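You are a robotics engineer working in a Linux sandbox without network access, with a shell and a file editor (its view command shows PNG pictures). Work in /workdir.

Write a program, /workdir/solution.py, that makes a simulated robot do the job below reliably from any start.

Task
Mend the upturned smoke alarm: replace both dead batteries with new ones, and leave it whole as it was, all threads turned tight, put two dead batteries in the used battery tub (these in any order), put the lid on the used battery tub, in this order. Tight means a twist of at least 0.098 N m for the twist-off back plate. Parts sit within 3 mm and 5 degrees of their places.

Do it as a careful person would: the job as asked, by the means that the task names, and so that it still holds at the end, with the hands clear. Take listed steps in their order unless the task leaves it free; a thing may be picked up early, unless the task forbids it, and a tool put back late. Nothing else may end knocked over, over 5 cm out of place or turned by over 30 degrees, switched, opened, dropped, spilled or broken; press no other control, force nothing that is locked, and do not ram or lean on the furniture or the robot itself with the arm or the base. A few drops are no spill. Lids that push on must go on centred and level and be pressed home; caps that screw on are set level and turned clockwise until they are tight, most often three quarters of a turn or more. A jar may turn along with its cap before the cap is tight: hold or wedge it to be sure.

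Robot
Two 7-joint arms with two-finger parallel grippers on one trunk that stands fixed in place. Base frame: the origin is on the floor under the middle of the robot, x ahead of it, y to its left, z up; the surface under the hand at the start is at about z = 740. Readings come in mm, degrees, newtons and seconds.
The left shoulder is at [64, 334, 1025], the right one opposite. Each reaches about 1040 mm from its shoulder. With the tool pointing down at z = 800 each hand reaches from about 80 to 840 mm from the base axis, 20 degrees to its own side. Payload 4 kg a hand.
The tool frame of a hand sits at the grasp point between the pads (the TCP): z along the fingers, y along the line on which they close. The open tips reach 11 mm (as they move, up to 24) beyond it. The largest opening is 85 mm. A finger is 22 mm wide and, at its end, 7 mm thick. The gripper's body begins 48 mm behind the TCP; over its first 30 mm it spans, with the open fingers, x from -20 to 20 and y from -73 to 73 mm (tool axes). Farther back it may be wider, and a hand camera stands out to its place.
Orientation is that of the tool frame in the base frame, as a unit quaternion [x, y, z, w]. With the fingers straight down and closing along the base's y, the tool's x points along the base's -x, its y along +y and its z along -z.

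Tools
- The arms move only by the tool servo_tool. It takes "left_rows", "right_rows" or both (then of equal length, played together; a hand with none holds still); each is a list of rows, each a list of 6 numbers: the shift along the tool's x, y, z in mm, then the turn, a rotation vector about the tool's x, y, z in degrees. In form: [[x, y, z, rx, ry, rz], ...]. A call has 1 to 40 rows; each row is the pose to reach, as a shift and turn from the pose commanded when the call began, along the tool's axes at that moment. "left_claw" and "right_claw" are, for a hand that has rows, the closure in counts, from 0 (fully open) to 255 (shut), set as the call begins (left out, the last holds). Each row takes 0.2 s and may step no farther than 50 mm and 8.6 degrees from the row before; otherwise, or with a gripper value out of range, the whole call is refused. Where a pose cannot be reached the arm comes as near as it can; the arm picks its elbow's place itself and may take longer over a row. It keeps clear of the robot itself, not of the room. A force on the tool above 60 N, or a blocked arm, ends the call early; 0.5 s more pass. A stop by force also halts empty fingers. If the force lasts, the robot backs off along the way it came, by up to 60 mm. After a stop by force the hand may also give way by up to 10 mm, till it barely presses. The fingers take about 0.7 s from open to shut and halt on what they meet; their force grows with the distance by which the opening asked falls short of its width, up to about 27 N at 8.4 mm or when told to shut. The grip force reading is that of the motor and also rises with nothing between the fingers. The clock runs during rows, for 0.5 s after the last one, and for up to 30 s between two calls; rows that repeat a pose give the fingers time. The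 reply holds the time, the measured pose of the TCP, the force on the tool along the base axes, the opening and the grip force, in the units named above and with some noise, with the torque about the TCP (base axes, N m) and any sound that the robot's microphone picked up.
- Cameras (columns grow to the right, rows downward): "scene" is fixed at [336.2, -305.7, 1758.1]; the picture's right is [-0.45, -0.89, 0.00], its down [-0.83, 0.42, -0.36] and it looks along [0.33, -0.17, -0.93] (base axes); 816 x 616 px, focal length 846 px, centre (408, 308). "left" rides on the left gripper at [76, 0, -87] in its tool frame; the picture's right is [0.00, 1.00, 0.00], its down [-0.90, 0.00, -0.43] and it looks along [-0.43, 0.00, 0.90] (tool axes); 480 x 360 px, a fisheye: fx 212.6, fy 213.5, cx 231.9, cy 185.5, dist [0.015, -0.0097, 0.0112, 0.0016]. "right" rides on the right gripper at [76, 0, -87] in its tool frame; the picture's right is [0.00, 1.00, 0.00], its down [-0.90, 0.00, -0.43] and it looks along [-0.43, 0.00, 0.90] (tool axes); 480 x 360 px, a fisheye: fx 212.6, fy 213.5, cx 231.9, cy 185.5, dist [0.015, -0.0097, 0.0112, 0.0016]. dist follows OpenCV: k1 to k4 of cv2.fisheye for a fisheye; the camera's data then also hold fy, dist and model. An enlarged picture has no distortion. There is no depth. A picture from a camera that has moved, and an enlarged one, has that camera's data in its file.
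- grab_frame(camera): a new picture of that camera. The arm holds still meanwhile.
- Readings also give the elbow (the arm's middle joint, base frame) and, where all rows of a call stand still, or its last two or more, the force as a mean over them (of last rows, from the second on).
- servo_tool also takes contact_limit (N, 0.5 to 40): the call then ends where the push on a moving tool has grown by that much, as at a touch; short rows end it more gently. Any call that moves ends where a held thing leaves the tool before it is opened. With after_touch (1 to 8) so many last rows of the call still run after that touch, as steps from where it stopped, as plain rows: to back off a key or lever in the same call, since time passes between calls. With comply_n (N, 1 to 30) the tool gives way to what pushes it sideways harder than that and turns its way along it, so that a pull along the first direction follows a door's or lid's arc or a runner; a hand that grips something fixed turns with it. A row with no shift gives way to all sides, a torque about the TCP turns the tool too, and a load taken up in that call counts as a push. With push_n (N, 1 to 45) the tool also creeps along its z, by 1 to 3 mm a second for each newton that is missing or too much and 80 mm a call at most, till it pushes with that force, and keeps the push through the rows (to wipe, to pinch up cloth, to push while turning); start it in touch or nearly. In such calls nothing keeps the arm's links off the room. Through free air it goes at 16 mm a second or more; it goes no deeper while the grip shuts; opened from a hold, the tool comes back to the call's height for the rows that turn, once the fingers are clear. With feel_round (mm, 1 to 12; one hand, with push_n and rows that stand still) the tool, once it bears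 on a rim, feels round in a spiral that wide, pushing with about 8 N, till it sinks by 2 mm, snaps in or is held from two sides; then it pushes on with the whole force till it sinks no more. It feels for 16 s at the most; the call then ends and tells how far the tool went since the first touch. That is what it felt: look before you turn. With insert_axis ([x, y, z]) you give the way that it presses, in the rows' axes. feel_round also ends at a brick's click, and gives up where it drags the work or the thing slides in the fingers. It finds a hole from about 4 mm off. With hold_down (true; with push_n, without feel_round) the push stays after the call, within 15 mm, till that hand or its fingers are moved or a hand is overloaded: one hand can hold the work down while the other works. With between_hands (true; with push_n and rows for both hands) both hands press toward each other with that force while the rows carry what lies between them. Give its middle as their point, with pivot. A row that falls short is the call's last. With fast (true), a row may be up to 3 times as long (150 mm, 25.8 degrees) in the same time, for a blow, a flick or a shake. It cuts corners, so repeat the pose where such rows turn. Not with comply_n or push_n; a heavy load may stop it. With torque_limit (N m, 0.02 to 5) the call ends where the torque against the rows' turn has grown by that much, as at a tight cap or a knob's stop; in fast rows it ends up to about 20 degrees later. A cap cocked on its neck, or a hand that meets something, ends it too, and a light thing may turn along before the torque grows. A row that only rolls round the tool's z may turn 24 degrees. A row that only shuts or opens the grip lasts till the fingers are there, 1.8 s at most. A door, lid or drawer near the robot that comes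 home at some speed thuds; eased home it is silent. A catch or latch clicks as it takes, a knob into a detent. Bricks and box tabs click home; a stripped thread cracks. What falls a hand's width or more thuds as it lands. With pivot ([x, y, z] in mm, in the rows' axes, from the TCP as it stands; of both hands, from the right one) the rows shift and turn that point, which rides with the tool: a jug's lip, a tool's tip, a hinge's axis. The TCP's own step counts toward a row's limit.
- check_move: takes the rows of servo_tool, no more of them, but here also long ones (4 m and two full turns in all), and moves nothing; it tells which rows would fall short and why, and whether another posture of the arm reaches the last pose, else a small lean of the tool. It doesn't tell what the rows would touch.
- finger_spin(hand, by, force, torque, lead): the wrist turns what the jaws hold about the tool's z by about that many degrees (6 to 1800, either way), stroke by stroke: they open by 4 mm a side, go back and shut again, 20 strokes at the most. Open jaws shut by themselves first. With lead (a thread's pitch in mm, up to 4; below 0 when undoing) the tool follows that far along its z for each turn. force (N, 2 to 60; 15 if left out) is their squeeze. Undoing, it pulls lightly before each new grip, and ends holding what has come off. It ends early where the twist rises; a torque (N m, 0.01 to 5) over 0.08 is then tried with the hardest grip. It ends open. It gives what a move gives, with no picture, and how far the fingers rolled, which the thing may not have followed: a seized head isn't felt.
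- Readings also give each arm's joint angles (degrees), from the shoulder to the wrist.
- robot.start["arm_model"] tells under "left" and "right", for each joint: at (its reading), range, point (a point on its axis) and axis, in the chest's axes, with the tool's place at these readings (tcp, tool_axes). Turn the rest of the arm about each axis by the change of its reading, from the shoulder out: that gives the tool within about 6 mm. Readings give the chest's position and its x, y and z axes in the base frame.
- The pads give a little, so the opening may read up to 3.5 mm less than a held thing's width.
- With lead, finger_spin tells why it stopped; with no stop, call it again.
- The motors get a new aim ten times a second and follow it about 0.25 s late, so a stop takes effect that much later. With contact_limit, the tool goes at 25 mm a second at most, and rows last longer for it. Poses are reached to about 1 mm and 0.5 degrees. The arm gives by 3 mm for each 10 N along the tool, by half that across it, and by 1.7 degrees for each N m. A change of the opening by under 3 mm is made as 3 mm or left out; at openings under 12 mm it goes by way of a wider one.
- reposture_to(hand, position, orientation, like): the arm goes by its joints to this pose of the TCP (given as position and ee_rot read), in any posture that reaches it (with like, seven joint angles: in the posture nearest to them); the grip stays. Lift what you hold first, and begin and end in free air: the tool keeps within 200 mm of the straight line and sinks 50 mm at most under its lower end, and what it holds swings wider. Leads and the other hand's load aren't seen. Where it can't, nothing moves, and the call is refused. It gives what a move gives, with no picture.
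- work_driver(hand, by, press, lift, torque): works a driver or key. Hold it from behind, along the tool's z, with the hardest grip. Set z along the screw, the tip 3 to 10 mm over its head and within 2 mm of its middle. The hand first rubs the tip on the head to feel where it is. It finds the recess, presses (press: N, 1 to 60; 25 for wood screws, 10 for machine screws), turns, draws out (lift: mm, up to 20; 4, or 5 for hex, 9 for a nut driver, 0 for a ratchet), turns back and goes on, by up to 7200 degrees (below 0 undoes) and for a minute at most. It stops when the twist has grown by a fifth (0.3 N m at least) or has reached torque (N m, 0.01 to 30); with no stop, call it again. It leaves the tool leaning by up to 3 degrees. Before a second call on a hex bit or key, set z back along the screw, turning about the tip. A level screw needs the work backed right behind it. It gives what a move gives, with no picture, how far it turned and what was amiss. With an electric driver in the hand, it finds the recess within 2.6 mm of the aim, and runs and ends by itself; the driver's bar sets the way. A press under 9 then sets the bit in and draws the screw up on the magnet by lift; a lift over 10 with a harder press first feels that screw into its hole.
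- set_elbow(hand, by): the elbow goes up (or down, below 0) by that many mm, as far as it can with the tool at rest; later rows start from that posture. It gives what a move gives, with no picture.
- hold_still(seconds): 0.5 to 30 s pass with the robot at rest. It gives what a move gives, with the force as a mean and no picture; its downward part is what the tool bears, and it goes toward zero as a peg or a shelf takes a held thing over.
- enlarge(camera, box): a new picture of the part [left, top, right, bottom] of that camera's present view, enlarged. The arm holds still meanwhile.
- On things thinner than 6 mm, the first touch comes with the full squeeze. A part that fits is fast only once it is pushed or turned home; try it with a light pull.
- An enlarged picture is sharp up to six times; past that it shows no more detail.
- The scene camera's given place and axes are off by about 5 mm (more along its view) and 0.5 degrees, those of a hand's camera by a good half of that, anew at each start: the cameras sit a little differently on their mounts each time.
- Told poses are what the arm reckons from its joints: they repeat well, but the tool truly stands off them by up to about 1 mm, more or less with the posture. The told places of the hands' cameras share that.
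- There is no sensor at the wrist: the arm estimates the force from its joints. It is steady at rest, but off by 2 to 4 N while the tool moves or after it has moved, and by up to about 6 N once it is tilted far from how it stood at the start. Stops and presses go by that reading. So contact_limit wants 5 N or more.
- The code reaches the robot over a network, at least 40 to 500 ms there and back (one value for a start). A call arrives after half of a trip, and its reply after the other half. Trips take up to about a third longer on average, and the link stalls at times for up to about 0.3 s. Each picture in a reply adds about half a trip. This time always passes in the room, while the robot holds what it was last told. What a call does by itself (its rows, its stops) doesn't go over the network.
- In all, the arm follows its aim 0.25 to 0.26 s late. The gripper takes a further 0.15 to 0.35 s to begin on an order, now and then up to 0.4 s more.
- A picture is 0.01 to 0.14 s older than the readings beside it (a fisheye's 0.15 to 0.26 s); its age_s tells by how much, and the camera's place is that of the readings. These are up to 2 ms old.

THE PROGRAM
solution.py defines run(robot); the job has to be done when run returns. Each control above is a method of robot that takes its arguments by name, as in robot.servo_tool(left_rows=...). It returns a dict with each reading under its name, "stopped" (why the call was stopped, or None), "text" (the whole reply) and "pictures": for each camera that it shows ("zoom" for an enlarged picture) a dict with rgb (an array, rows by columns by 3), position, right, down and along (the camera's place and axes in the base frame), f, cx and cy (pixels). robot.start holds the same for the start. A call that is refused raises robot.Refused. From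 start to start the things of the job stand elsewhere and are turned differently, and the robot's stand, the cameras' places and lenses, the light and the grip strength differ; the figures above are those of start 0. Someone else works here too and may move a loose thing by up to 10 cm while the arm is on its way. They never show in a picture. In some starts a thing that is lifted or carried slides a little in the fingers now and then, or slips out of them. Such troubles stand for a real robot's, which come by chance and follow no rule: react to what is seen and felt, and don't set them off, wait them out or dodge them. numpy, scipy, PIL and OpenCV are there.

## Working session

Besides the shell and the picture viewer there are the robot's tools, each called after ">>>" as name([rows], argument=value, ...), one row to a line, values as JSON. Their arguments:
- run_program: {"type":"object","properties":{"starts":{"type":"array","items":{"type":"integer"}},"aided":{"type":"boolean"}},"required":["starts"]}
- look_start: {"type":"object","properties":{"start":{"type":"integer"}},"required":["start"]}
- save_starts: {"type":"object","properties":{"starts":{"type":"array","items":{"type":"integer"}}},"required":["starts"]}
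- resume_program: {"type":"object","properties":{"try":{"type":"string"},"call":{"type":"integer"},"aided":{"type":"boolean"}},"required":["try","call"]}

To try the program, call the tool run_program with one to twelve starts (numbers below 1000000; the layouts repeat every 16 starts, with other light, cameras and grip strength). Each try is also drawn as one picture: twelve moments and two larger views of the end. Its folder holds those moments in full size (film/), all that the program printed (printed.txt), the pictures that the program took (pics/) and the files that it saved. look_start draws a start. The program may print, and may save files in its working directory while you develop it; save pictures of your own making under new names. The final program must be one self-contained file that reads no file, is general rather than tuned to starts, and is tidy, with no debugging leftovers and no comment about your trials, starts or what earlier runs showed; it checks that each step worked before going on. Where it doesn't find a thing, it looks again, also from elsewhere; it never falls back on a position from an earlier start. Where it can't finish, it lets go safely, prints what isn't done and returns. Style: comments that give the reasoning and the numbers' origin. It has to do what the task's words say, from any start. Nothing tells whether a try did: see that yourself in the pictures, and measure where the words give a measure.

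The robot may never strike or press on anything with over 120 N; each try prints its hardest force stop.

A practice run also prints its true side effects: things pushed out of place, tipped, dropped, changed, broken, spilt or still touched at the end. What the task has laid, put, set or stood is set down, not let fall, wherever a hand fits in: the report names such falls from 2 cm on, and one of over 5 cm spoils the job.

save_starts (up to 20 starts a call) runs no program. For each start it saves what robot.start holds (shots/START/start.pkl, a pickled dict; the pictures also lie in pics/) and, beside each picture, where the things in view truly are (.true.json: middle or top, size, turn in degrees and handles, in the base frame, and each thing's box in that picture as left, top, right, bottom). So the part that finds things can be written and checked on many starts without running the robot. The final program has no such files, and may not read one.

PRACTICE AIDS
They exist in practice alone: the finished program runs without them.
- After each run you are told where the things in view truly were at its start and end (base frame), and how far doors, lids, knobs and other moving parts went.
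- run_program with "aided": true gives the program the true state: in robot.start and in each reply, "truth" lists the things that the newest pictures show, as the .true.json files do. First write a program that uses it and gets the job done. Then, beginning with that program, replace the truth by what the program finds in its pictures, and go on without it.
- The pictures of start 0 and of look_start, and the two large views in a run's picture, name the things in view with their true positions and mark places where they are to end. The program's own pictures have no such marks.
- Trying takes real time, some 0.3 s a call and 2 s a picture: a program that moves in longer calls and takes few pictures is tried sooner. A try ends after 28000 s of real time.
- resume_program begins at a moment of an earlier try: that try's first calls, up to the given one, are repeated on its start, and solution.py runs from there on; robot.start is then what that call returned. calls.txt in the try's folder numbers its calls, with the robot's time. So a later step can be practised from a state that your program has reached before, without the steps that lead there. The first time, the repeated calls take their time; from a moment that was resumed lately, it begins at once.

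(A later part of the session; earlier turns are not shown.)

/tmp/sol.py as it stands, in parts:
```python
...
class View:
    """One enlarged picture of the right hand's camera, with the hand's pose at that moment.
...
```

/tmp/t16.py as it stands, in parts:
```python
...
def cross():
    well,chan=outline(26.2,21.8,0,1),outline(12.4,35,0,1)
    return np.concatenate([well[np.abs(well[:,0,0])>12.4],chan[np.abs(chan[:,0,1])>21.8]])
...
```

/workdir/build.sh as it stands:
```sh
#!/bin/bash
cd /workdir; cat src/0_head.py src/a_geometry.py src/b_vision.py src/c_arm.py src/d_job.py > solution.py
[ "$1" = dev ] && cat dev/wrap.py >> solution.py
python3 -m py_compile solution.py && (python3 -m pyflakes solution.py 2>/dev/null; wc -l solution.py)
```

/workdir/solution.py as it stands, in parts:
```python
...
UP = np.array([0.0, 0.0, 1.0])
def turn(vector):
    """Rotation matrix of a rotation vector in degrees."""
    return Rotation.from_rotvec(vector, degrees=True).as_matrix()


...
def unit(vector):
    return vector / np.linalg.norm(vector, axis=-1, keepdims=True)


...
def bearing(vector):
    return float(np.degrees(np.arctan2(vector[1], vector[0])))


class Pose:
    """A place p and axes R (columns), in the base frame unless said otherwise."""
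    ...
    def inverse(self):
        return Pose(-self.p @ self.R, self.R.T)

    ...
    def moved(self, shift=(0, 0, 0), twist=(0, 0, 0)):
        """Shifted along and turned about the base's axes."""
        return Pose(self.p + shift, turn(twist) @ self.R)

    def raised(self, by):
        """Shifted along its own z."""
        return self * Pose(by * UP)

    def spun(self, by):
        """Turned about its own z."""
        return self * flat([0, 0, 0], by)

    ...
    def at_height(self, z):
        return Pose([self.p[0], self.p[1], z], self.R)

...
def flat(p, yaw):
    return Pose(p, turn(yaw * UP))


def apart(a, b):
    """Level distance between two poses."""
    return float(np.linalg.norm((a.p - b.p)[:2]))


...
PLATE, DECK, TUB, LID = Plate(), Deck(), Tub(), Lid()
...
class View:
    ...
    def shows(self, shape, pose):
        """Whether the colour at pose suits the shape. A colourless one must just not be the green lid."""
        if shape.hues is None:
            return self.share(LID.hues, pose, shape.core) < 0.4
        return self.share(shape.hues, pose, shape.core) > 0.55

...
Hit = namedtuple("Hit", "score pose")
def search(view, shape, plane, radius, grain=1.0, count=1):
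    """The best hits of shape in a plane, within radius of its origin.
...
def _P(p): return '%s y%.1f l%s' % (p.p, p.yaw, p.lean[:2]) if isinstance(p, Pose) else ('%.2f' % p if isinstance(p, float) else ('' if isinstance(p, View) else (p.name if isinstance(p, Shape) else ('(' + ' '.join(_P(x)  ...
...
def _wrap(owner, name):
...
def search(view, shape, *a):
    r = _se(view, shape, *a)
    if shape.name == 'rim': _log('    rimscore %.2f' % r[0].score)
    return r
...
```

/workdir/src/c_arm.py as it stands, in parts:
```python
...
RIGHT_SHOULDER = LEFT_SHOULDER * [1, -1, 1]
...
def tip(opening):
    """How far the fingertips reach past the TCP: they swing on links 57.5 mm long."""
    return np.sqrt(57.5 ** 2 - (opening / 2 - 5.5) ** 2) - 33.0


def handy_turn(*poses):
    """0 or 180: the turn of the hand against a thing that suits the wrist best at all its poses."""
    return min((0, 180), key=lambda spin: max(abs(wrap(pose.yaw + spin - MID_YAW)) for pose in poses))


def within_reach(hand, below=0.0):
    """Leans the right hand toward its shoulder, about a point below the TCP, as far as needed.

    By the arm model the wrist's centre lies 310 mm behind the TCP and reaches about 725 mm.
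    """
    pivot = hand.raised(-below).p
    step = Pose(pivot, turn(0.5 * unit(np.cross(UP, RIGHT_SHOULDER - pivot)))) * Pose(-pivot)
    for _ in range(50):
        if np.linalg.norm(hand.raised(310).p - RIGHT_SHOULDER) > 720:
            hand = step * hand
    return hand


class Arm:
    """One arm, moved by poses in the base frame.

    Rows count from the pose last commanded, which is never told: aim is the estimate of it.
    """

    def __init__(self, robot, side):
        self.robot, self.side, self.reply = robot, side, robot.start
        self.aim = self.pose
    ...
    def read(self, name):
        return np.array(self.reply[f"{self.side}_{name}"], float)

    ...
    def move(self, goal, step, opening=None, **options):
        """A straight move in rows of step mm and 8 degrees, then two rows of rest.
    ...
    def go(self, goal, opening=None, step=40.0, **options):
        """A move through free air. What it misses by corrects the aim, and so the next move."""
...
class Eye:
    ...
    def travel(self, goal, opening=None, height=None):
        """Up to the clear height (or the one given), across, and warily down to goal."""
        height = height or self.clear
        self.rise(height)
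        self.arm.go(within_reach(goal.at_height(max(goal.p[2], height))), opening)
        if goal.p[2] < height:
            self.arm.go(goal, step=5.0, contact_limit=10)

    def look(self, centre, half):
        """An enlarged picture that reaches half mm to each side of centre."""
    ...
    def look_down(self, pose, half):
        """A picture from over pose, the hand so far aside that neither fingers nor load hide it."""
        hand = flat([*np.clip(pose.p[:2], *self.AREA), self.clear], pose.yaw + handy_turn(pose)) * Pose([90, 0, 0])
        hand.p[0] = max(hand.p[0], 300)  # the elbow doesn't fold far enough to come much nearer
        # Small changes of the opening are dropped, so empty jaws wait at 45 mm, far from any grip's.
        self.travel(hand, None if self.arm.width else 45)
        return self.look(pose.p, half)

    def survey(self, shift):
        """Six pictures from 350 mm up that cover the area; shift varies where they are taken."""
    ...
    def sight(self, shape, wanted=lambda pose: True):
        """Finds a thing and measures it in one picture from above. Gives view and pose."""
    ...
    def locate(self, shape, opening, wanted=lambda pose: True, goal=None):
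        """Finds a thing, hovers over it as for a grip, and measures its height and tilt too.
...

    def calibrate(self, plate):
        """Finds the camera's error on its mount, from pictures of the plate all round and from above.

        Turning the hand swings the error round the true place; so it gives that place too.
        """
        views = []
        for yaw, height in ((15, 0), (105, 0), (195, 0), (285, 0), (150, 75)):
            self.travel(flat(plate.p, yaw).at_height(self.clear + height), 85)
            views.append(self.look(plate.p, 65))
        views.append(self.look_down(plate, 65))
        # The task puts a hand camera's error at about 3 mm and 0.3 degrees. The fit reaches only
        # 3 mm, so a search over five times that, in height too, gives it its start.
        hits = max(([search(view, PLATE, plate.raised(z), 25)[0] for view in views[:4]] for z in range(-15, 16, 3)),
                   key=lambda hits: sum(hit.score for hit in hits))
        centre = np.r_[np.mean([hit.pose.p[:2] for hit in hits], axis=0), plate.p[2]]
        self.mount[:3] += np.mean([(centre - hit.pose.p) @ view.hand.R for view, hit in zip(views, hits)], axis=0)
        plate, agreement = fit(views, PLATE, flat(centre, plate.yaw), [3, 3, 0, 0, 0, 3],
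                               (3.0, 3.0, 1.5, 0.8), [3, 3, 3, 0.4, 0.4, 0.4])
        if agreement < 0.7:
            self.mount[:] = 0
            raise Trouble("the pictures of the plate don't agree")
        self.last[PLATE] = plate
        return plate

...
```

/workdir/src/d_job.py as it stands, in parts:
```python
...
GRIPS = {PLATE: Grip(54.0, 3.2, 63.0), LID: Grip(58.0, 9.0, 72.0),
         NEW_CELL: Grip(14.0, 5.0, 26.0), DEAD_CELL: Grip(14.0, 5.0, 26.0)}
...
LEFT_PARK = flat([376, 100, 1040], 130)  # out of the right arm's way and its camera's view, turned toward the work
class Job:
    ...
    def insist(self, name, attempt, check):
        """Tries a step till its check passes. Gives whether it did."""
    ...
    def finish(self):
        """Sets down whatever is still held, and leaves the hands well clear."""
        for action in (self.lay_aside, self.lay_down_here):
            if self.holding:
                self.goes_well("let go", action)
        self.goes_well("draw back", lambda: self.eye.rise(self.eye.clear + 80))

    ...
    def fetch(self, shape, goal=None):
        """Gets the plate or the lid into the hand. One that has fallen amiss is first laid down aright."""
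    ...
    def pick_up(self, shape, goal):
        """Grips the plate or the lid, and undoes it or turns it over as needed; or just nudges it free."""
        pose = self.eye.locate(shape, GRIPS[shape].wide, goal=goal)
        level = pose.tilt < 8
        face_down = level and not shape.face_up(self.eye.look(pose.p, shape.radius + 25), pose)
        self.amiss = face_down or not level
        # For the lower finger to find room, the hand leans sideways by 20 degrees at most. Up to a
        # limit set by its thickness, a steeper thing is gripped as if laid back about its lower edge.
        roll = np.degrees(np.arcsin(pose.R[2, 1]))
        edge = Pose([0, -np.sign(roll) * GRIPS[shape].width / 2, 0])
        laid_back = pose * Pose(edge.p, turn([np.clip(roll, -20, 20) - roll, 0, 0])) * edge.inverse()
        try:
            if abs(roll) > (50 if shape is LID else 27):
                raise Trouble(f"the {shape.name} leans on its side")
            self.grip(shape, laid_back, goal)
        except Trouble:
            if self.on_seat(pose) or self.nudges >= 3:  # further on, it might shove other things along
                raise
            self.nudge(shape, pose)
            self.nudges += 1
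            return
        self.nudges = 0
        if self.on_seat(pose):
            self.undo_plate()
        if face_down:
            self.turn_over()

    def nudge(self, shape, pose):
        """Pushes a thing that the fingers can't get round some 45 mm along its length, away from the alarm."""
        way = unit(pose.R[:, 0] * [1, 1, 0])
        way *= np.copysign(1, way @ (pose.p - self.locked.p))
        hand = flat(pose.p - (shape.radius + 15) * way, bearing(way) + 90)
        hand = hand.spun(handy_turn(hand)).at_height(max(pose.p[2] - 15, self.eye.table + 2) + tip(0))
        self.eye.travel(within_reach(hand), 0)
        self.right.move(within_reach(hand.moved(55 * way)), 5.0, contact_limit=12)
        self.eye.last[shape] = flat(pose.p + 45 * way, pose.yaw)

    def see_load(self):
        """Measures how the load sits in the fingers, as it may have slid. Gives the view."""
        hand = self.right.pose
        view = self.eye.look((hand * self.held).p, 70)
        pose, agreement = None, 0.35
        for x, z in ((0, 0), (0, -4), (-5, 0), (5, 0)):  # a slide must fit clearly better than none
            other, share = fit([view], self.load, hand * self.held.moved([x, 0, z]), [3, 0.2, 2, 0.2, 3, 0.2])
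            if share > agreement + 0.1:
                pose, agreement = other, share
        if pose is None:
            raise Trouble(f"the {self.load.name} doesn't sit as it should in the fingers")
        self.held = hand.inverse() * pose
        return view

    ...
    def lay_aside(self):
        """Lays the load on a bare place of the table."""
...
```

>>> run_program(starts=[176,177,178,179,180,181,182,183], aided=true)

```text
start 176: the program ran to its end; ended at 638 s after 344 calls; force stops 0; side effects: none; picture: runs/053_start176/film.png
truly, at the start (base frame, mm): fresh battery middle [664.0, -639.0, 751.0], turned -53.0 degrees; fresh battery middle [702.0, -610.0, 751.0], turned 127.0 degrees; twist-off back plate middle [700.0, -420.0, 795.0], turned -90.0 degrees; dead battery middle [714.0, -421.0, 783.0], turned -90.0 degrees; used battery tub top [693.0, -233.0, 744.0], turned 92.0 degrees; used battery tub middle [693.0, -233.0, 758.0], turned 92.0 degrees; yellow terminal plug middle [596.0, -93.0, 756.0], turned -90.0 degrees; orange terminal plug middle [596.0, -41.0, 756.0], turned -90.0 degrees; white terminal plug middle [596.0, 11.0, 756.0], turned -90.0 degrees; blue terminal plug middle [596.0, 63.0, 756.0], turned -90.0 degrees; red fuse carrier middle [654.0, -93.0, 756.0], turned -90.0 degrees; red fuse carrier middle [654.0, -41.0, 756.0], turned -90.0 degrees; grey relay middle [654.0, 11.0, 758.0], turned -90.0 degrees; grey relay middle [654.0, 63.0, 758.0], turned -90.0 degrees; wing nut middle [712.0, -93.0, 755.0], turned -90.0 degrees; brass thumb nut middle [712.0, -41.0, 753.0], turned -90.0 degrees
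truly, at the end (base frame, mm): fresh battery middle [685.0, -420.0, 783.0], turned -91.0 degrees; fresh battery middle [714.0, -421.0, 783.0], turned -91.0 degrees; twist-off back plate middle [700.0, -420.0, 795.0], turned -93.0 degrees; used battery tub top [693.0, -233.0, 744.0], turned 92.0 degrees; used battery tub middle [693.0, -233.0, 758.0], turned 92.0 degrees; green tub lid middle [693.0, -233.0, 773.0], turned -88.0 degrees; red fuse carrier middle [654.0, -93.0, 756.0], turned -90.0 degrees; wing nut middle [712.0, -93.0, 755.0], turned -90.0 degrees; yellow terminal plug middle [596.0, -93.0, 756.0], turned -90.0 degrees; upturned smoke alarm middle [700.0, -420.0, 771.0], turned -92.0 degrees; display unit middle [783.0, -67.0, 757.0], turned -90.0 degrees; brass thumb nut middle [712.0, -41.0, 753.0], turned -90.0 degrees; red fuse carrier middle [654.0, -41.0, 756.0], turned -90.0 degrees; orange terminal plug middle [596.0, -41.0, 756.0], turned -90.0 degrees; dark parts holder middle [695.0, -15.0, 748.0], turned -90.0 degrees; grey relay middle [654.0, 11.0, 758.0], turned -90.0 degrees
While trying to take the back plate off: it slipped out of the fingers
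While trying to put the back plate on and twist it tight: it slipped out of the fingers
While trying to put the lid on the tub: it slipped out of the fingers
While trying to put the lid on the tub: the pictures of the lid don't agree
The job is done.

start 177: the program ran to its end; ended at 611 s after 337 calls; force stops 0; side effects: none; picture: runs/053_start177/film.png
truly, at the start (base frame, mm): fresh battery middle [583.0, -549.0, 751.0], turned -97.0 degrees; fresh battery middle [630.0, -555.0, 751.0], turned 83.0 degrees; twist-off back plate middle [650.0, -420.0, 795.0], turned -90.0 degrees; used battery tub top [573.0, -246.0, 744.0], turned -117.0 degrees; used battery tub middle [573.0, -246.0, 758.0], turned -117.0 degrees; white terminal plug middle [546.0, 11.0, 756.0], turned -90.0 degrees; orange terminal plug middle [546.0, -41.0, 756.0], turned -90.0 degrees; blue terminal plug middle [546.0, 63.0, 756.0], turned -90.0 degrees; yellow terminal plug middle [546.0, -93.0, 756.0], turned -90.0 degrees; small clear tray middle [607.0, -552.0, 746.0], turned -97.0 degrees; upturned smoke alarm middle [650.0, -420.0, 771.0], turned -90.0 degrees; grey relay middle [604.0, 11.0, 758.0], turned -90.0 degrees; red fuse carrier middle [604.0, -41.0, 756.0], turned -90.0 degrees; grey relay middle [604.0, 63.0, 758.0], turned -90.0 degrees; red fuse carrier middle [604.0, -93.0, 756.0], turned -90.0 degrees; dark parts holder middle [645.0, -15.0, 748.0], turned -90.0 degrees
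truly, at the end (base frame, mm): fresh battery middle [635.0, -420.0, 783.0], turned -92.0 degrees; fresh battery middle [664.0, -421.0, 783.0], turned -91.0 degrees; twist-off back plate middle [650.0, -420.0, 795.0], turned -92.0 degrees; dead battery middle [561.0, -239.0, 751.0], turned -117.0 degrees; used battery tub top [575.0, -247.0, 744.0], turned -117.0 degrees; used battery tub middle [575.0, -247.0, 758.0], turned -117.0 degrees; green tub lid middle [575.0, -247.0, 773.0], turned -117.0 degrees; yellow terminal plug middle [546.0, -93.0, 756.0], turned -90.0 degrees; red fuse carrier middle [604.0, -93.0, 756.0], turned -90.0 degrees; upturned smoke alarm middle [650.0, -420.0, 771.0], turned -92.0 degrees; wing nut middle [662.0, -93.0, 755.0], turned -90.0 degrees; orange terminal plug middle [546.0, -41.0, 756.0], turned -90.0 degrees; red fuse carrier middle [604.0, -41.0, 756.0], turned -90.0 degrees; brass thumb nut middle [662.0, -41.0, 753.0], turned -90.0 degrees; display unit middle [733.0, -67.0, 757.0], turned -90.0 degrees; dark parts holder middle [645.0, -15.0, 748.0], turned -90.0 degrees
While trying to take the back plate off: it slipped out of the fingers
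While trying to put the back plate on and twist it tight: it slipped out of the fingers
While trying to put the lid on the tub: it slipped out of the fingers
The job is done.

start 178: the program ran to its end; ended at 498 s after 307 calls; force stops 0; side effects: none; picture: runs/053_start178/film.png
truly, at the start (base frame, mm): fresh battery middle [641.0, -591.0, 751.0], turned -106.0 degrees; fresh battery middle [687.0, -604.0, 751.0], turned 74.0 degrees; twist-off back plate middle [750.0, -470.0, 795.0], turned -90.0 degrees; dead battery middle [765.0, -471.0, 783.0], turned -90.0 degrees; used battery tub top [622.0, -466.0, 744.0], turned 0.0 degrees; used battery tub middle [622.0, -466.0, 758.0], turned 0.0 degrees; orange terminal plug middle [646.0, -91.0, 756.0], turned -90.0 degrees; yellow terminal plug middle [646.0, -143.0, 756.0], turned -90.0 degrees; white terminal plug middle [646.0, -39.0, 756.0], turned -90.0 degrees; blue terminal plug middle [646.0, 13.0, 756.0], turned -90.0 degrees; red fuse carrier middle [704.0, -91.0, 756.0], turned -90.0 degrees; red fuse carrier middle [704.0, -143.0, 756.0], turned -90.0 degrees; grey relay middle [704.0, -39.0, 758.0], turned -90.0 degrees; grey relay middle [704.0, 13.0, 758.0], turned -90.0 degrees; dark parts holder middle [745.0, -65.0, 748.0], turned -90.0 degrees; brass thumb nut middle [762.0, -91.0, 753.0], turned -90.0 degrees
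truly, at the end (base frame, mm): fresh battery middle [765.0, -471.0, 783.0], turned -91.0 degrees; fresh battery middle [736.0, -470.0, 783.0], turned -91.0 degrees; twist-off back plate middle [750.0, -470.0, 795.0], turned -93.0 degrees; used battery tub top [623.0, -466.0, 744.0], turned 0.0 degrees; used battery tub middle [623.0, -466.0, 758.0], turned 0.0 degrees; green tub lid middle [623.0, -466.0, 773.0], turned 0.0 degrees; upturned smoke alarm middle [750.0, -470.0, 771.0], turned -92.0 degrees; small clear tray middle [665.0, -598.0, 746.0], turned -107.0 degrees; battery leaflet middle [971.0, -465.0, 873.0], turned -90.0 degrees; yellow terminal plug middle [646.0, -143.0, 756.0], turned -90.0 degrees; red fuse carrier middle [704.0, -143.0, 756.0], turned -90.0 degrees; wing nut middle [762.0, -143.0, 755.0], turned -90.0 degrees; blue terminal plug middle [646.0, 13.0, 756.0], turned -90.0 degrees; orange terminal plug middle [646.0, -91.0, 756.0], turned -90.0 degrees; white terminal plug middle [646.0, -39.0, 756.0], turned -90.0 degrees; red fuse carrier middle [704.0, -91.0, 756.0], turned -90.0 degrees
While trying to take the back plate off: it slipped out of the fingers
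While trying to put the back plate on and twist it tight: it slipped out of the fingers
While trying to put the lid on the tub: it slipped out of the fingers
The job is done.

start 179: the program ran to its end; ended at 617 s after 354 calls; force stops 0; side effects: none; picture: runs/053_start179/film.png
truly, at the start (base frame, mm): fresh battery middle [628.0, -616.0, 751.0], turned -76.0 degrees; fresh battery middle [674.0, -604.0, 751.0], turned 104.0 degrees; twist-off back plate middle [650.0, -420.0, 795.0], turned -90.0 degrees; dead battery middle [664.0, -421.0, 783.0], turned -90.0 degrees; used battery tub top [517.0, -431.0, 744.0], turned -148.0 degrees; used battery tub middle [517.0, -431.0, 758.0], turned -148.0 degrees; white terminal plug middle [546.0, 11.0, 756.0], turned -90.0 degrees; orange terminal plug middle [546.0, -41.0, 756.0], turned -90.0 degrees; grey relay middle [604.0, 11.0, 758.0], turned -90.0 degrees; blue terminal plug middle [546.0, 63.0, 756.0], turned -90.0 degrees; red fuse carrier middle [604.0, -41.0, 756.0], turned -90.0 degrees; grey relay middle [604.0, 63.0, 758.0], turned -90.0 degrees; yellow terminal plug middle [546.0, -93.0, 756.0], turned -90.0 degrees; red fuse carrier middle [604.0, -93.0, 756.0], turned -90.0 degrees; brass thumb nut middle [662.0, 11.0, 753.0], turned -90.0 degrees; brass thumb nut middle [662.0, -41.0, 753.0], turned -90.0 degrees
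truly, at the end (base frame, mm): fresh battery middle [636.0, -421.0, 783.0], turned -91.0 degrees; fresh battery middle [665.0, -421.0, 783.0], turned -92.0 degrees; twist-off back plate middle [650.0, -420.0, 795.0], turned -92.0 degrees; used battery tub top [519.0, -432.0, 744.0], turned -147.0 degrees; used battery tub middle [519.0, -432.0, 758.0], turned -147.0 degrees; green tub lid middle [519.0, -432.0, 773.0], turned 33.0 degrees; upturned smoke alarm middle [650.0, -420.0, 771.0], turned -91.0 degrees; small clear tray middle [651.0, -610.0, 746.0], turned -76.0 degrees; blue terminal plug middle [546.0, 63.0, 756.0], turned -90.0 degrees; white terminal plug middle [546.0, 11.0, 756.0], turned -90.0 degrees; orange terminal plug middle [546.0, -41.0, 756.0], turned -90.0 degrees; grey relay middle [604.0, 63.0, 758.0], turned -90.0 degrees; battery leaflet middle [881.0, -382.0, 873.0], turned -93.0 degrees; grey relay middle [604.0, 11.0, 758.0], turned -90.0 degrees; yellow terminal plug middle [546.0, -93.0, 756.0], turned -90.0 degrees; red fuse carrier middle [604.0, -93.0, 756.0], turned -90.0 degrees
While trying to take the back plate off: it slipped out of the fingers
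While trying to put the back plate on and twist it tight: it slipped out of the fingers
While trying to put the lid on the tub: it slipped out of the fingers
While trying to put the lid on the tub: the held thing left the tool
The job is done.

start 180: the program ran to its end; ended at 986 s after 463 calls; force stops 0; side effects: none; picture: runs/053_start180/film.png
truly, at the start (base frame, mm): fresh battery middle [674.0, -583.0, 751.0], turned -88.0 degrees; fresh battery middle [722.0, -582.0, 751.0], turned 92.0 degrees; twist-off back plate middle [650.0, -420.0, 795.0], turned -90.0 degrees; used battery tub top [554.0, -219.0, 744.0], turned 0.0 degrees; used battery tub middle [554.0, -219.0, 758.0], turned 0.0 degrees; white terminal plug middle [546.0, 11.0, 756.0], turned -90.0 degrees; orange terminal plug middle [546.0, -41.0, 756.0], turned -90.0 degrees; blue terminal plug middle [546.0, 63.0, 756.0], turned -90.0 degrees; yellow terminal plug middle [546.0, -93.0, 756.0], turned -90.0 degrees; grey relay middle [604.0, 11.0, 758.0], turned -90.0 degrees; upturned smoke alarm middle [650.0, -420.0, 771.0], turned -90.0 degrees; red fuse carrier middle [604.0, -41.0, 756.0], turned -90.0 degrees; grey relay middle [604.0, 63.0, 758.0], turned -90.0 degrees; red fuse carrier middle [604.0, -93.0, 756.0], turned -90.0 degrees; small clear tray middle [698.0, -582.0, 746.0], turned -88.0 degrees; dark parts holder middle [645.0, -15.0, 748.0], turned -90.0 degrees
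truly, at the end (base frame, mm): fresh battery middle [636.0, -421.0, 783.0], turned -89.0 degrees; fresh battery middle [665.0, -421.0, 783.0], turned -89.0 degrees; twist-off back plate middle [511.0, -435.0, 767.0], turned 0.0 degrees; dead battery middle [553.0, -224.0, 751.0], turned 0.0 degrees; dead battery middle [554.0, -207.0, 751.0], turned 4.0 degrees; used battery tub top [554.0, -220.0, 744.0], turned 0.0 degrees; used battery tub middle [554.0, -220.0, 758.0], turned 0.0 degrees; yellow terminal plug middle [546.0, -93.0, 756.0], turned -90.0 degrees; red fuse carrier middle [604.0, -93.0, 756.0], turned -90.0 degrees; orange terminal plug middle [546.0, -41.0, 756.0], turned -90.0 degrees; red fuse carrier middle [604.0, -41.0, 756.0], turned -90.0 degrees; wing nut middle [662.0, -93.0, 755.0], turned -90.0 degrees; white terminal plug middle [546.0, 11.0, 756.0], turned -90.0 degrees; brass thumb nut middle [662.0, -41.0, 753.0], turned -90.0 degrees; grey relay middle [604.0, 11.0, 758.0], turned -90.0 degrees; dark parts holder middle [645.0, -15.0, 748.0], turned -90.0 degrees
While trying to take the back plate off: it slipped out of the fingers
While trying to put the back plate on and twist it tight: it slipped out of the fingers
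While trying to put the back plate on and twist it tight: the back plate is nowhere to be seen
While trying to put the back plate on and twist it tight: the back plate is nowhere to be seen
While trying to put the back plate on and twist it tight: the back plate is nowhere to be seen
While trying to put the back plate on and twist it tight: the back plate is nowhere to be seen
While trying to put the back plate on and twist it tight: the back plate is nowhere to be seen
While trying to put the back plate on and twist it tight: the back plate is nowhere to be seen
Not done: put the back plate on and twist it tight; put the lid on the tub

start 181: the program ran to its end; ended at 800 s after 379 calls; force stops 0; side effects: none; picture: runs/053_start181/film.png
truly, at the start (base frame, mm): fresh battery middle [634.0, -647.0, 751.0], turned -52.0 degrees; fresh battery middle [672.0, -617.0, 751.0], turned 128.0 degrees; twist-off back plate middle [650.0, -420.0, 795.0], turned -90.0 degrees; dead battery middle [665.0, -421.0, 783.0], turned -90.0 degrees; used battery tub top [408.0, -268.0, 744.0], turned -151.0 degrees; used battery tub middle [408.0, -268.0, 758.0], turned -151.0 degrees; orange terminal plug middle [546.0, -41.0, 756.0], turned -90.0 degrees; yellow terminal plug middle [546.0, -93.0, 756.0], turned -90.0 degrees; white terminal plug middle [546.0, 11.0, 756.0], turned -90.0 degrees; blue terminal plug middle [546.0, 63.0, 756.0], turned -90.0 degrees; red fuse carrier middle [604.0, -41.0, 756.0], turned -90.0 degrees; grey relay middle [604.0, 11.0, 758.0], turned -90.0 degrees; red fuse carrier middle [604.0, -93.0, 756.0], turned -90.0 degrees; grey relay middle [604.0, 63.0, 758.0], turned -90.0 degrees; dark parts holder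 middle [645.0, -15.0, 748.0], turned -90.0 degrees; brass thumb nut middle [662.0, -41.0, 753.0], turned -90.0 degrees
truly, at the end (base frame, mm): fresh battery middle [636.0, -420.0, 783.0], turned -91.0 degrees; fresh battery middle [665.0, -421.0, 783.0], turned -91.0 degrees; twist-off back plate middle [650.0, -420.0, 795.0], turned -92.0 degrees; dead battery middle [413.0, -274.0, 751.0], turned 29.0 degrees; dead battery middle [403.0, -257.0, 751.0], turned 28.0 degrees; used battery tub top [410.0, -269.0, 744.0], turned -151.0 degrees; used battery tub middle [410.0, -269.0, 758.0], turned -151.0 degrees; green tub lid middle [344.0, -302.0, 763.0], turned 25.0 degrees; yellow terminal plug middle [546.0, -93.0, 756.0], turned -90.0 degrees; red fuse carrier middle [604.0, -93.0, 756.0], turned -90.0 degrees; orange terminal plug middle [546.0, -41.0, 756.0], turned -90.0 degrees; upturned smoke alarm middle [650.0, -420.0, 771.0], turned -91.0 degrees; blue terminal plug middle [546.0, 63.0, 756.0], turned -90.0 degrees; white terminal plug middle [546.0, 11.0, 756.0], turned -90.0 degrees; red fuse carrier middle [604.0, -41.0, 756.0], turned -90.0 degrees; wing nut middle [662.0, -93.0, 755.0], turned -90.0 degrees
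While trying to take the back plate off: it slipped out of the fingers
While trying to put the back plate on and twist it tight: it slipped out of the fingers
While trying to put the lid on the tub: it slipped out of the fingers
While trying to put the lid on the tub: the right hand doesn't get to [ 405. -274.  777.]
While trying to put the lid on the tub: the right hand doesn't get to [ 406. -274.  777.]
While trying to put the lid on the tub: the right hand doesn't get to [ 406. -274.  777.]
While trying to put the lid on the tub: the right hand doesn't get to [ 406. -274.  777.]
While trying to put the lid on the tub: the right hand doesn't get to [ 406. -274.  777.]
While trying to put the lid on the tub: the right hand doesn't get to [ 407. -274.  777.]
Not done: put the lid on the tub

start 182: the program ran to its end; ended at 625 s after 347 calls; force stops 0; side effects: none; picture: runs/053_start182/film.png
truly, at the start (base frame, mm): fresh battery middle [736.0, -563.0, 751.0], turned -85.0 degrees; fresh battery middle [784.0, -559.0, 751.0], turned 95.0 degrees; twist-off back plate middle [700.0, -420.0, 795.0], turned -90.0 degrees; dead battery middle [714.0, -421.0, 783.0], turned -90.0 degrees; used battery tub top [618.0, -231.0, 744.0], turned 24.0 degrees; used battery tub middle [618.0, -231.0, 758.0], turned 24.0 degrees; orange terminal plug middle [596.0, -41.0, 756.0], turned -90.0 degrees; white terminal plug middle [596.0, 11.0, 756.0], turned -90.0 degrees; yellow terminal plug middle [596.0, -93.0, 756.0], turned -90.0 degrees; blue terminal plug middle [596.0, 63.0, 756.0], turned -90.0 degrees; red fuse carrier middle [654.0, -41.0, 756.0], turned -90.0 degrees; grey relay middle [654.0, 11.0, 758.0], turned -90.0 degrees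; red fuse carrier middle [654.0, -93.0, 756.0], turned -90.0 degrees; grey relay middle [654.0, 63.0, 758.0], turned -90.0 degrees; upturned smoke alarm middle [700.0, -420.0, 771.0], turned -90.0 degrees; dark parts holder middle [695.0, -15.0, 748.0], turned -90.0 degrees
truly, at the end (base frame, mm): fresh battery middle [685.0, -420.0, 783.0], turned -91.0 degrees; fresh battery middle [714.0, -421.0, 783.0], turned -92.0 degrees; twist-off back plate middle [700.0, -420.0, 795.0], turned -93.0 degrees; used battery tub top [619.0, -230.0, 744.0], turned 24.0 degrees; used battery tub middle [619.0, -230.0, 758.0], turned 24.0 degrees; green tub lid middle [619.0, -230.0, 773.0], turned 24.0 degrees; yellow terminal plug middle [596.0, -93.0, 756.0], turned -90.0 degrees; red fuse carrier middle [654.0, -93.0, 756.0], turned -90.0 degrees; wing nut middle [712.0, -93.0, 755.0], turned -90.0 degrees; orange terminal plug middle [596.0, -41.0, 756.0], turned -90.0 degrees; red fuse carrier middle [654.0, -41.0, 756.0], turned -90.0 degrees; upturned smoke alarm middle [700.0, -420.0, 771.0], turned -92.0 degrees; brass thumb nut middle [712.0, -41.0, 753.0], turned -90.0 degrees; display unit middle [783.0, -67.0, 757.0], turned -90.0 degrees; dark parts holder middle [695.0, -15.0, 748.0], turned -90.0 degrees; white terminal plug middle [596.0, 11.0, 756.0], turned -90.0 degrees
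While trying to take the back plate off: it slipped out of the fingers
While trying to draw back: stopped in row 3 (right hand): the held thing left the tool; the commanded pose is now the measured one
While trying to put the back plate on and twist it tight: it slipped out of the fingers
While trying to put the lid on the tub: it slipped out of the fingers
While trying to put the lid on the tub: the pictures of the lid don't agree
The job is done.

start 183: the program ran to its end; ended at 518 s after 313 calls; force stops 0; side effects: none; picture: runs/053_start183/film.png
truly, at the start (base frame, mm): fresh battery middle [659.0, -625.0, 751.0], turned -92.0 degrees; fresh battery middle [707.0, -627.0, 751.0], turned 88.0 degrees; twist-off back plate middle [650.0, -420.0, 795.0], turned -90.0 degrees; dead battery middle [664.0, -421.0, 783.0], turned -90.0 degrees; used battery tub top [547.0, -574.0, 744.0], turned 89.0 degrees; used battery tub middle [547.0, -574.0, 758.0], turned 89.0 degrees; yellow terminal plug middle [546.0, -93.0, 756.0], turned -90.0 degrees; orange terminal plug middle [546.0, -41.0, 756.0], turned -90.0 degrees; red fuse carrier middle [604.0, -93.0, 756.0], turned -90.0 degrees; red fuse carrier middle [604.0, -41.0, 756.0], turned -90.0 degrees; white terminal plug middle [546.0, 11.0, 756.0], turned -90.0 degrees; grey relay middle [604.0, 11.0, 758.0], turned -90.0 degrees; wing nut middle [662.0, -93.0, 755.0], turned -90.0 degrees; brass thumb nut middle [662.0, -41.0, 753.0], turned -90.0 degrees; blue terminal plug middle [546.0, 63.0, 756.0], turned -90.0 degrees; dark parts holder middle [645.0, -15.0, 748.0], turned -90.0 degrees
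truly, at the end (base frame, mm): fresh battery middle [635.0, -420.0, 783.0], turned -92.0 degrees; fresh battery middle [664.0, -421.0, 783.0], turned -92.0 degrees; twist-off back plate middle [650.0, -420.0, 795.0], turned -92.0 degrees; used battery tub top [547.0, -574.0, 744.0], turned 89.0 degrees; used battery tub middle [547.0, -574.0, 758.0], turned 89.0 degrees; green tub lid middle [547.0, -574.0, 773.0], turned -91.0 degrees; small clear tray middle [682.0, -626.0, 746.0], turned -92.0 degrees; upturned smoke alarm middle [650.0, -420.0, 771.0], turned -92.0 degrees; blue terminal plug middle [546.0, 63.0, 756.0], turned -90.0 degrees; white terminal plug middle [546.0, 11.0, 756.0], turned -90.0 degrees; orange terminal plug middle [546.0, -41.0, 756.0], turned -90.0 degrees; battery leaflet middle [882.0, -454.0, 873.0], turned -93.0 degrees; grey relay middle [604.0, 63.0, 758.0], turned -90.0 degrees; grey relay middle [604.0, 11.0, 758.0], turned -90.0 degrees; yellow terminal plug middle [546.0, -93.0, 756.0], turned -90.0 degrees; red fuse carrier middle [604.0, -41.0, 756.0], turned -90.0 degrees
While trying to take the back plate off: it slipped out of the fingers
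While trying to put the back plate on and twist it tight: it slipped out of the fingers
While trying to put the lid on the tub: it slipped out of the fingers
The job is done.
```

```bash
cd /workdir; grep -n "lies + 2.5" src/d_job.py | cut -c1-80; grep -n "^DROP\|FAULTS" runs/053_start180/log.txt runs/053_start181/log.txt | cut -c1-170; n=$(grep -n "^DROP lid" runs/053_start181/log.txt | cut -d: -f1); sed -n "$n,$((n+75))p" runs/053_start181/log.txt | grep -v "fit \|pick \|inspect" | cut -c1-170
```

```text
336:            self.right.move(self.right.aim.spun(max(ENTRY + 5, lies + 2.5) -
runs/053_start180/log.txt:1:FAULTS {'plate1': (3, 0.36334957863491557), 'plate2': (2, 0.33107780415677385), 'lid1': (1, 0.9453746906342694)} /workdir/runs/053_start180
runs/053_start180/log.txt:79:DROP plate1 [649.8, -419.8, 828.3]
runs/053_start180/log.txt:451:DROP plate2 [510.3, -421.2, 829.6]
runs/053_start181/log.txt:1:FAULTS {'plate1': (4, 0.3876262583074468), 'plate2': (1, 0.3401891086247509), 'lid1': (2, 0.8950624645884049)} /workdir/runs/053_start181
runs/053_start181/log.txt:80:DROP plate1 [594.1, -421.2, 830.0]
runs/053_start181/log.txt:517:DROP plate2 [510.9, -421.8, 779.2]
runs/053_start181/log.txt:669:DROP lid1 [353.0, -305.6, 848.8]
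DROP lid1 [353.0, -305.6, 848.8]
      #304 t559 r [ 353.4 -305.1  849. ] y-158.8 F [-0.1 -0.1 -0.9] Tz -0.05 op 62.8 elb 1425 {'right_claw': 67}  
      #305 t560 r [ 353.4 -305.1  849. ] y-158.8 F [-0.1 -0.1 -1. ] Tz -0.05 op 62.8 elb 1425   
      #306 t562 r [ 353.4 -305.1  849. ] y-158.8 F [-0.1 -0.1 -1.1] Tz -0.05 op 0.0 elb 1425 {'right_claw': 255}  
<  close_tub TROUBLE it slipped out of the fingers
> withdraw
> tub_is_closed
<  tub_is_closed False
> close_tub
> fetch lid
> locate lid 72.00
      #307 t563 r [ 299.5 -337.8  848.8] y-158.8 F [ 1.6 -0.1 -2.5] Tz 0.14 op 44.8 elb 1435 {'right_claw': 120}  
      #308 view 67
      #309 t570 r [ 343.  -304.2  849.8] y-154.5 F [-0.8 -1.2 -1.3] Tz 0.05 op 71.6 elb 1427 {'right_claw': 40}  
      #310 view 68
    agree lid 0.84
    agree lid 0.84
    agree lid 0.84
    agree lid 0.84
    agree lid 0.81
<  locate [ 341.2 -304.3  767.7] y25.4 l[  9.5 -20.2]
> grip lid [ 341.2 -304.3  767.7] y25.4 l[  9.5 -20.2] None
      #311 t586 r [ 334.9 -307.9  849.1] y-154.3 F [ 0.5  0.1 -1.5] Tz 0.04 op 71.6 elb 1433 {'right_claw': 40}  
      #312 t587 r [ 335.3 -307.8  849.1] y-154.4 F [ 0.4  0.1 -1.4] Tz 0.04 op 71.6 elb 1433 {'right_claw': 40}  
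      #313 t588 r [ 335.3 -307.9  849.1] y-154.3 F [ 0.5  0.3 -1.6] Tz 0.03 op 71.6 elb 1433 {'right_claw': 40}  
<  grip TROUBLE the right hand doesn't get to [ 331. -309.  849.]
> nudge lid [ 341.2 -304.3  767.7] y25.4 l[  9.5 -20.2]
      #314 t592 r [ 405.8 -273.4  849.2] y115.2 F [ 0.3 -0.6 -0.9] Tz 0.16 op 0.0 elb 1412 {'right_claw': 255}  
      #315 t596 r [ 405.9 -273.7  781.9] y115.2 F [ 1.1 -1.   0.8] Tz 0.24 op 0.0 elb 1380 {'contact_limit': 10}  (right hand): the force on the tool changed by as mu 
      #316 t597 r [ 406.  -273.6  781.9] y115.2 F [ 1.5 -1.   0. ] Tz 0.15 op 0.0 elb 1380 {'contact_limit': 10} (right hand): the force on the tool changed by as muc 
      #317 t598 r [ 405.9 -273.8  781.9] y115.2 F [ 0.2 -1.3 -0.2] Tz 0.1 op 0.0 elb 1380 {'contact_limit': 10} (right hand): the force on the tool changed by as muc 
<  nudge TROUBLE the right hand doesn't get to [ 405. -274.  777.]
<  fetch TROUBLE the right hand doesn't get to [ 405. -274.  777.]
<  close_tub TROUBLE the right hand doesn't get to [ 405. -274.  777.]
> withdraw
      #318 t600 r [ 405.6 -273.7  848.8] y115.2 F [ 0.4  0.6 -0.2] Tz -0.08 op 0.0 elb 1412   
> tub_is_closed
<  tub_is_closed False
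> close_tub
> fetch lid
> locate lid 72.00
      #319 t603 r [ 300.4 -343.4  849.2] y-154.5 F [ 0.8 -1.  -0.6] Tz 0.02 op 44.8 elb 1434 {'right_claw': 120}  
      #320 view 69
      #321 t609 r [ 342.2 -304.7  849.2] y-153.7 F [ 0.3 -0.6 -0.6] Tz -0.07 op 72.0 elb 1426 {'right_claw': 40}  
      #322 view 70
    agree lid 0.83
```

View /workdir/runs/053_start180/film.png

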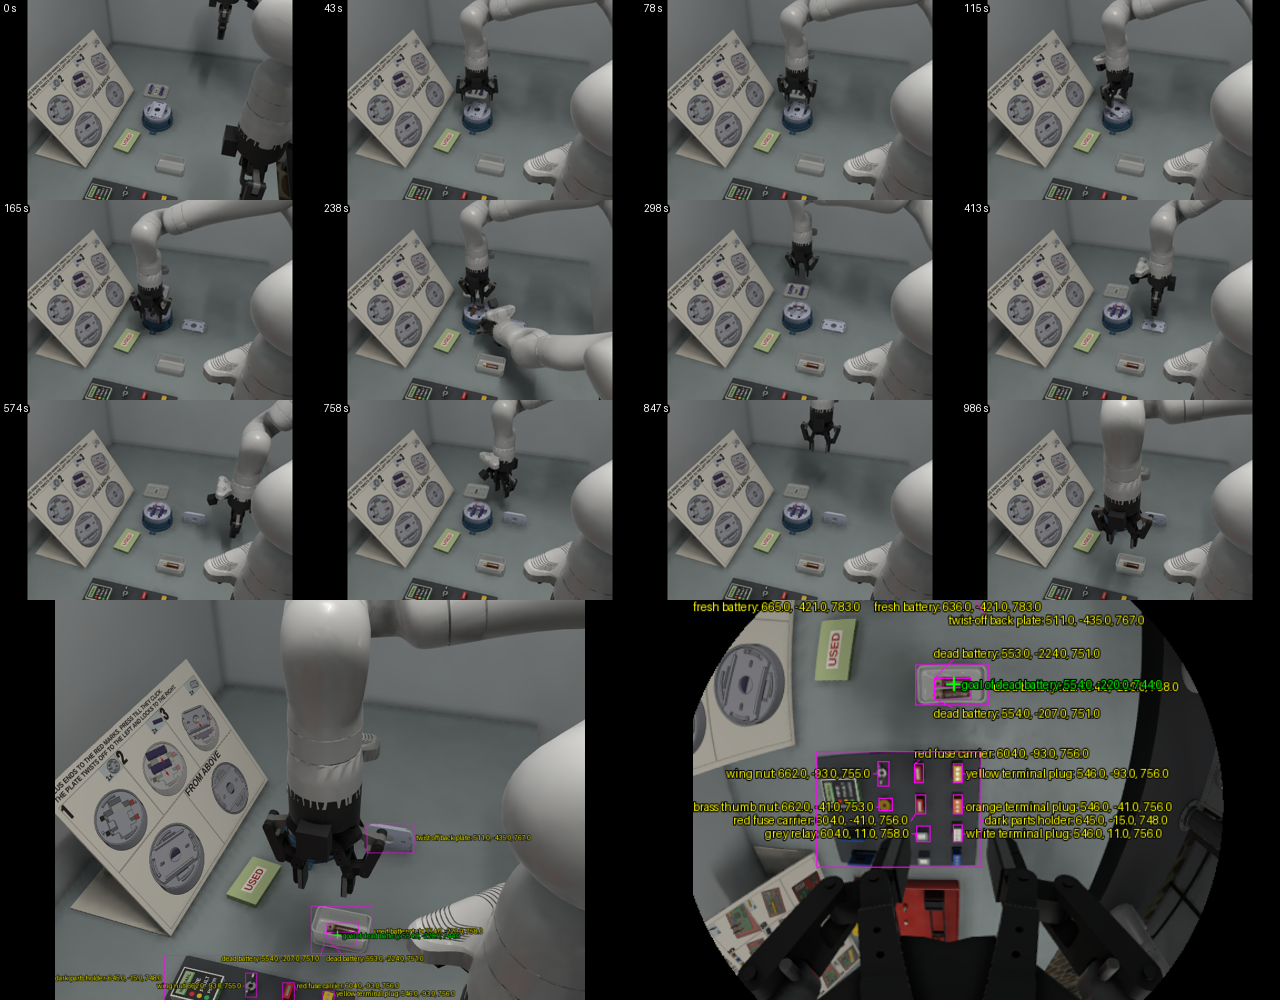

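```bash
cd /workdir; cp -r src src_bak_053; python3 - <<'E'
p='src/c_arm.py'; s=open(p).read()
old=s[s.index("def within_reach"):s.index("class Arm:")]
new='''def within_reach(hand, below=0.0):
    """Leans the right hand toward or away from its shoulder, about a point below the TCP, as far as needed.

    By the arm model the wrist's centre lies 310 mm behind the TCP and reaches from about 230 to 725 mm.
    """
    pivot = hand.raised(-below).p
    step = Pose(pivot, turn(0.5 * unit(np.cross(UP, RIGHT_SHOULDER - pivot)))) * Pose(-pivot)
    for _ in range(50):
        reach = np.linalg.norm(hand.raised(310).p - RIGHT_SHOULDER)
        if not 255 < reach < 720:
            hand = (step if reach >= 720 else step.inverse()) * hand
    return hand


'''
s=s.replace(old,new)
s=s.replace("        hand.p[0] = max(hand.p[0], 300)  # the elbow doesn't fold far enough to come much nearer\n","")
old='''    def calibrate(self, plate):'''
new='''    def standing(self, shape):
        """Looks from both sides for a fallen plate or lid that stands on its long edge. Gives its pose or None."""
        near = self.last[shape].at_height(self.table + 28)  # half its width
        for side in (near.spun(90), near.spun(-90)):
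            self.travel((side * Pose([-80, 0, 0])).at_height(self.clear), 85)
            view = self.look(near.p, 120)
            hits = [hit for yaw in range(-45, 46, 15) for x in range(-60, 61, 10)
                    for hit in search(view, shape, side.spun(yaw) * Pose([x, 0, 0], turn([0, -90, 0])), 45, 1.3)
                    if abs(hit.pose.p[2] - near.p[2]) < 10 and abs(hit.pose.R[2, 0]) < 0.2]
            score, pose = max(hits, key=lambda hit: hit.score, default=Hit(0.0, near))
            if score > shape.sure and view.shows(shape, pose):
                return pose
        return None

    def calibrate(self, plate):'''
s=s.replace(old,new)
open(p,'w').write(s)

p='src/d_job.py'; s=open(p).read()
old='''        """Grips the plate or the lid, and undoes it or turns it over as needed; or just nudges it free."""
        pose = self.eye.locate(shape, GRIPS[shape].wide, goal=goal)
'''
new='''        """Grips the plate or the lid, and undoes it or turns it over as needed; or just pushes it free."""
        try:
            pose = self.eye.locate(shape, GRIPS[shape].wide, goal=goal)
        except Trouble:
            pose = shape is self.load and self.eye.standing(shape)
            if not pose:
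                raise
            # 46 mm up, the fingertips meet its top but pass over the tub.
            self.nudge(shape, pose, pose.R[:, 2], 30, self.eye.table + 46)
            return
'''
assert old in s; s=s.replace(old,new)
old='''            self.nudge(shape, pose)
'''
new='''            self.nudge(shape, pose, pose.R[:, 0], shape.radius + 15, max(pose.p[2] - 15, self.eye.table + 2))
'''
assert old in s; s=s.replace(old,new)
old=s[s.index("    def nudge(self"):s.index("    def see_load")]
new='''    def nudge(self, shape, pose, axis, behind, height):
        """Pushes a thing along axis, away from the alarm or the tub, whichever is nearer.

        The shut fingertips come down to height that far behind its middle, and go 55 mm.
        """
        near = min(self.locked, self.eye.last.get(TUB, self.locked), key=lambda other: apart(other, pose))
        way = unit(axis * [1, 1, 0])
        way *= np.copysign(1, way @ (pose.p - near.p))
        hand = flat(pose.p - behind * way, bearing(way) + 90)
        hand = hand.spun(handy_turn(hand)).at_height(height + tip(0))
        self.eye.travel(within_reach(hand), 0)
        self.right.move(within_reach(hand.moved(55 * way)), 5.0, contact_limit=12)
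        self.eye.last[shape] = flat(pose.p + 45 * way, bearing(pose.R[:, 0]))

'''
s=s.replace(old,new)
open(p,'w').write(s)
E
cat > dev/stand.py <<'E'


# ======================================================================== DEV ONLY: resumed with a thing standing on its edge
_wrap(Eye, 'standing'); _wrap(Job, 'turn_over'); _wrap(Job, 'pick_up')
def _run(robot):
    job = Job(robot)
    job.left.go(LEFT_PARK, 0); job.eye.survey(0)
    job.locked = flat([650, -420, 796], -90)
    shape, name = SUBJECT
    lost = flat([*LOST[:2], 760], LOST[2])
    for dx, dy, dyaw in OFFS:
        job.eye.last[shape] = lost.moved([dx, dy, 0]).spun(dyaw)
        try: print((dx, dy, dyaw), _P(job.eye.standing(shape)))
        except Trouble as e: print('TROUBLE', e)
    if RECOVER:
        job.eye.sight(TUB); job.eye.last[shape] = lost; job.load = shape; done = []
        print(job.insist('recover', lambda: (job.fetch(shape), job.lay_aside(), done.append(1)), lambda: bool(done)))
    job.finish()
E
cat > stand.sh <<'E'
#!/bin/bash
cd /workdir; ./build.sh dev; echo "$1" >> solution.py; cat dev/stand.py >> solution.py; python3 -m py_compile solution.py
E
chmod +x stand.sh; awk 'length>120' src/*.py
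sed -n 451,458p runs/053_start180/log.txt | cut -c1-120; for s in 156 161; do n=$(grep -n "DROPPED.*90)" runs/049_start$s/log.txt | cut -d: -f1); sed -n "$((n-8)),$((n+5))p" runs/049_start$s/log.txt | cut -c1-130; done
./stand.sh "SUBJECT=(PLATE,'twist'); LOST=(510,-421,0); RECOVER=True; OFFS=[(0,0,0),(20,30,25),(-25,-45,-30),(-60,150,0)]"
```

```text
DROP plate2 [510.3, -421.2, 829.6]
      #210 t429 r [ 510.1 -420.7  829.4] y-179.9 F [ 0.4 -0.2 -1. ] Tz -0.01 op 59.2 elb 1368 {'right_claw': 78}  
      #211 t430 r [ 510.1 -420.7  829.4] y-179.9 F [ 0.4 -0.3 -1. ] Tz -0.01 op 59.2 elb 1368   
      #212 t432 r [ 510.1 -420.7  829.4] y-179.9 F [ 0.4 -0.3 -1. ] Tz 0.0 op 0.0 elb 1368 {'right_claw': 255}  
<  carry TROUBLE it slipped out of the fingers
<  seat_plate TROUBLE it slipped out of the fingers
<  close_alarm TROUBLE it slipped out of the fingers
> withdraw
      #208 t436 r [ 389.6 -349.9  849.3] y173.0 F [-0.1  0.9 -1.2] Tz -0.13 op 57.5 elb 1417   
      #209 t438 r [ 389.4 -350.5  814.8] y173.0 F [-0.5  1.1 -0.4] Tz 0.09 op 57.5 elb 1403 {'contact_limit': 10}  
      #210 t440 r [ 389.4 -350.5  815. ] y173.0 F [-0.6  1.3  0.6] Tz 0.09 op 63.7 elb 1403 {'right_claw': 66}  
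      #211 t441 r [ 389.4 -350.5  815.1] y173.0 F [-0.5  1.3  0.8] Tz 0.1 op 63.7 elb 1403   
> withdraw
      #212 t442 r [ 389.4 -350.2  849.9] y173.0 F [-0.4  1.1 -0.4] Tz -0.04 op 63.7 elb 1417   
      #213 t444 r [ 389.3 -350.2  909. ] y173.0 F [0.9 0.7 0.1] Tz -0.08 op 84.8 elb 1433 {'right_claw': 1}  
      #214 view 49
DROPPED green tub lid ([402.0, -328.0, 769.0], 90)
> fetch lid
> pick_up lid None
> locate lid 72.00
> inspect lid [ 388.9 -350.5  759.3] y173.0 l[0. 0.] 
      #215 t446 r [ 299.5 -339.6  849.1] y173.3 F [-0.6  1.2 -0.5] Tz -0.11 op 44.8 elb 1436 {'right_claw': 120}  
      #41 t92 r [ 515.6 -248.4  849.6] y-126.5 F [-0.2 -1.4 -1.9] Tz 0.0 op 57.5 elb 1362   
      #42 t95 r [ 516.  -249.1  806.6] y-127.0 F [0.3 0.1 0.2] Tz 0.05 op 57.5 elb 1343 {'contact_limit': 10}  
      #43 t96 r [ 516.1 -249.1  806.7] y-127.0 F [0.3 0.1 0.4] Tz 0.04 op 63.5 elb 1343 {'right_claw': 66}  
      #44 t97 r [ 516.  -249.1  806.7] y-127.0 F [0.3 0.  0.4] Tz 0.04 op 63.5 elb 1343   
> withdraw
      #45 t99 r [ 516.2 -248.5  849.8] y-127.0 F [ 0.  -0.2 -0.4] Tz 0.04 op 63.5 elb 1362   
      #46 t100 r [ 515.7 -248.4  909.7] y-127.0 F [ 1.8 -1.1 -1.1] Tz 0.05 op 84.5 elb 1383 {'right_claw': 1}  
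      #47 view 17
DROPPED green tub lid ([497.0, -238.0, 769.0], 90)
> fetch lid
> pick_up lid None
> locate lid 72.00
> inspect lid [ 516.3 -248.7  759.9] y-127.0 l[0. 0.] 
      #48 t102 r [ 461.5 -320.1  850.4] y-127.0 F [-0.7 -0.5  0.6] Tz -0.21 op 45.5 elb 1387 {'right_claw': 120}  
1493 solution.py
```

```bash
cd /workdir; python3 - <<'E'
p='src/c_arm.py'; s=open(p).read()
old='''        near = self.last[shape].at_height(self.table + 28)  # half its width
        for side in (near.spun(90), near.spun(-90)):
'''
new='''        near = self.last[shape].spun(90).at_height(self.table + 28)  # half its width
        for side in (near.spun(handy_turn(near) + spin) for spin in (0, 180)):
'''
assert old in s; s=s.replace(old,new); open(p,'w').write(s)
s=open('dev/stand.py').read()
s=s.replace("def _run(robot):","""_shows = View.shows
_mx = max
def max(*a, **k):
    r = _mx(*a, **k)
    if isinstance(r, Hit) and abs(r.pose.R[2, 2]) < 0.1: print('  best %.2f' % r.score, _P(r.pose.p), round(bearing(r.pose.R[:, 0])))
    return r
def _run(robot):""").replace("_P(job.eye.standing(shape))","job.eye.standing(shape) is not None")
open('dev/stand.py','w').write(s)
E
./stand.sh "SUBJECT=(PLATE,'twist'); LOST=(510,-421,0); RECOVER=True; OFFS=[(0,0,0),(20,30,25),(-25,-45,-30),(-60,150,0)]"; sed -n 208,216p runs/053_start180/calls.txt | cut -c1-100
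```

```text
1493 solution.py
208 425.9 s servo_tool
209 426.9 s servo_tool
210 428.7 s servo_tool
211 430.2 s servo_tool
212 432.1 s servo_tool
213 433.7 s servo_tool
214 435.6 s servo_tool
215 436.0 s enlarge
216 439.7 s servo_tool
```

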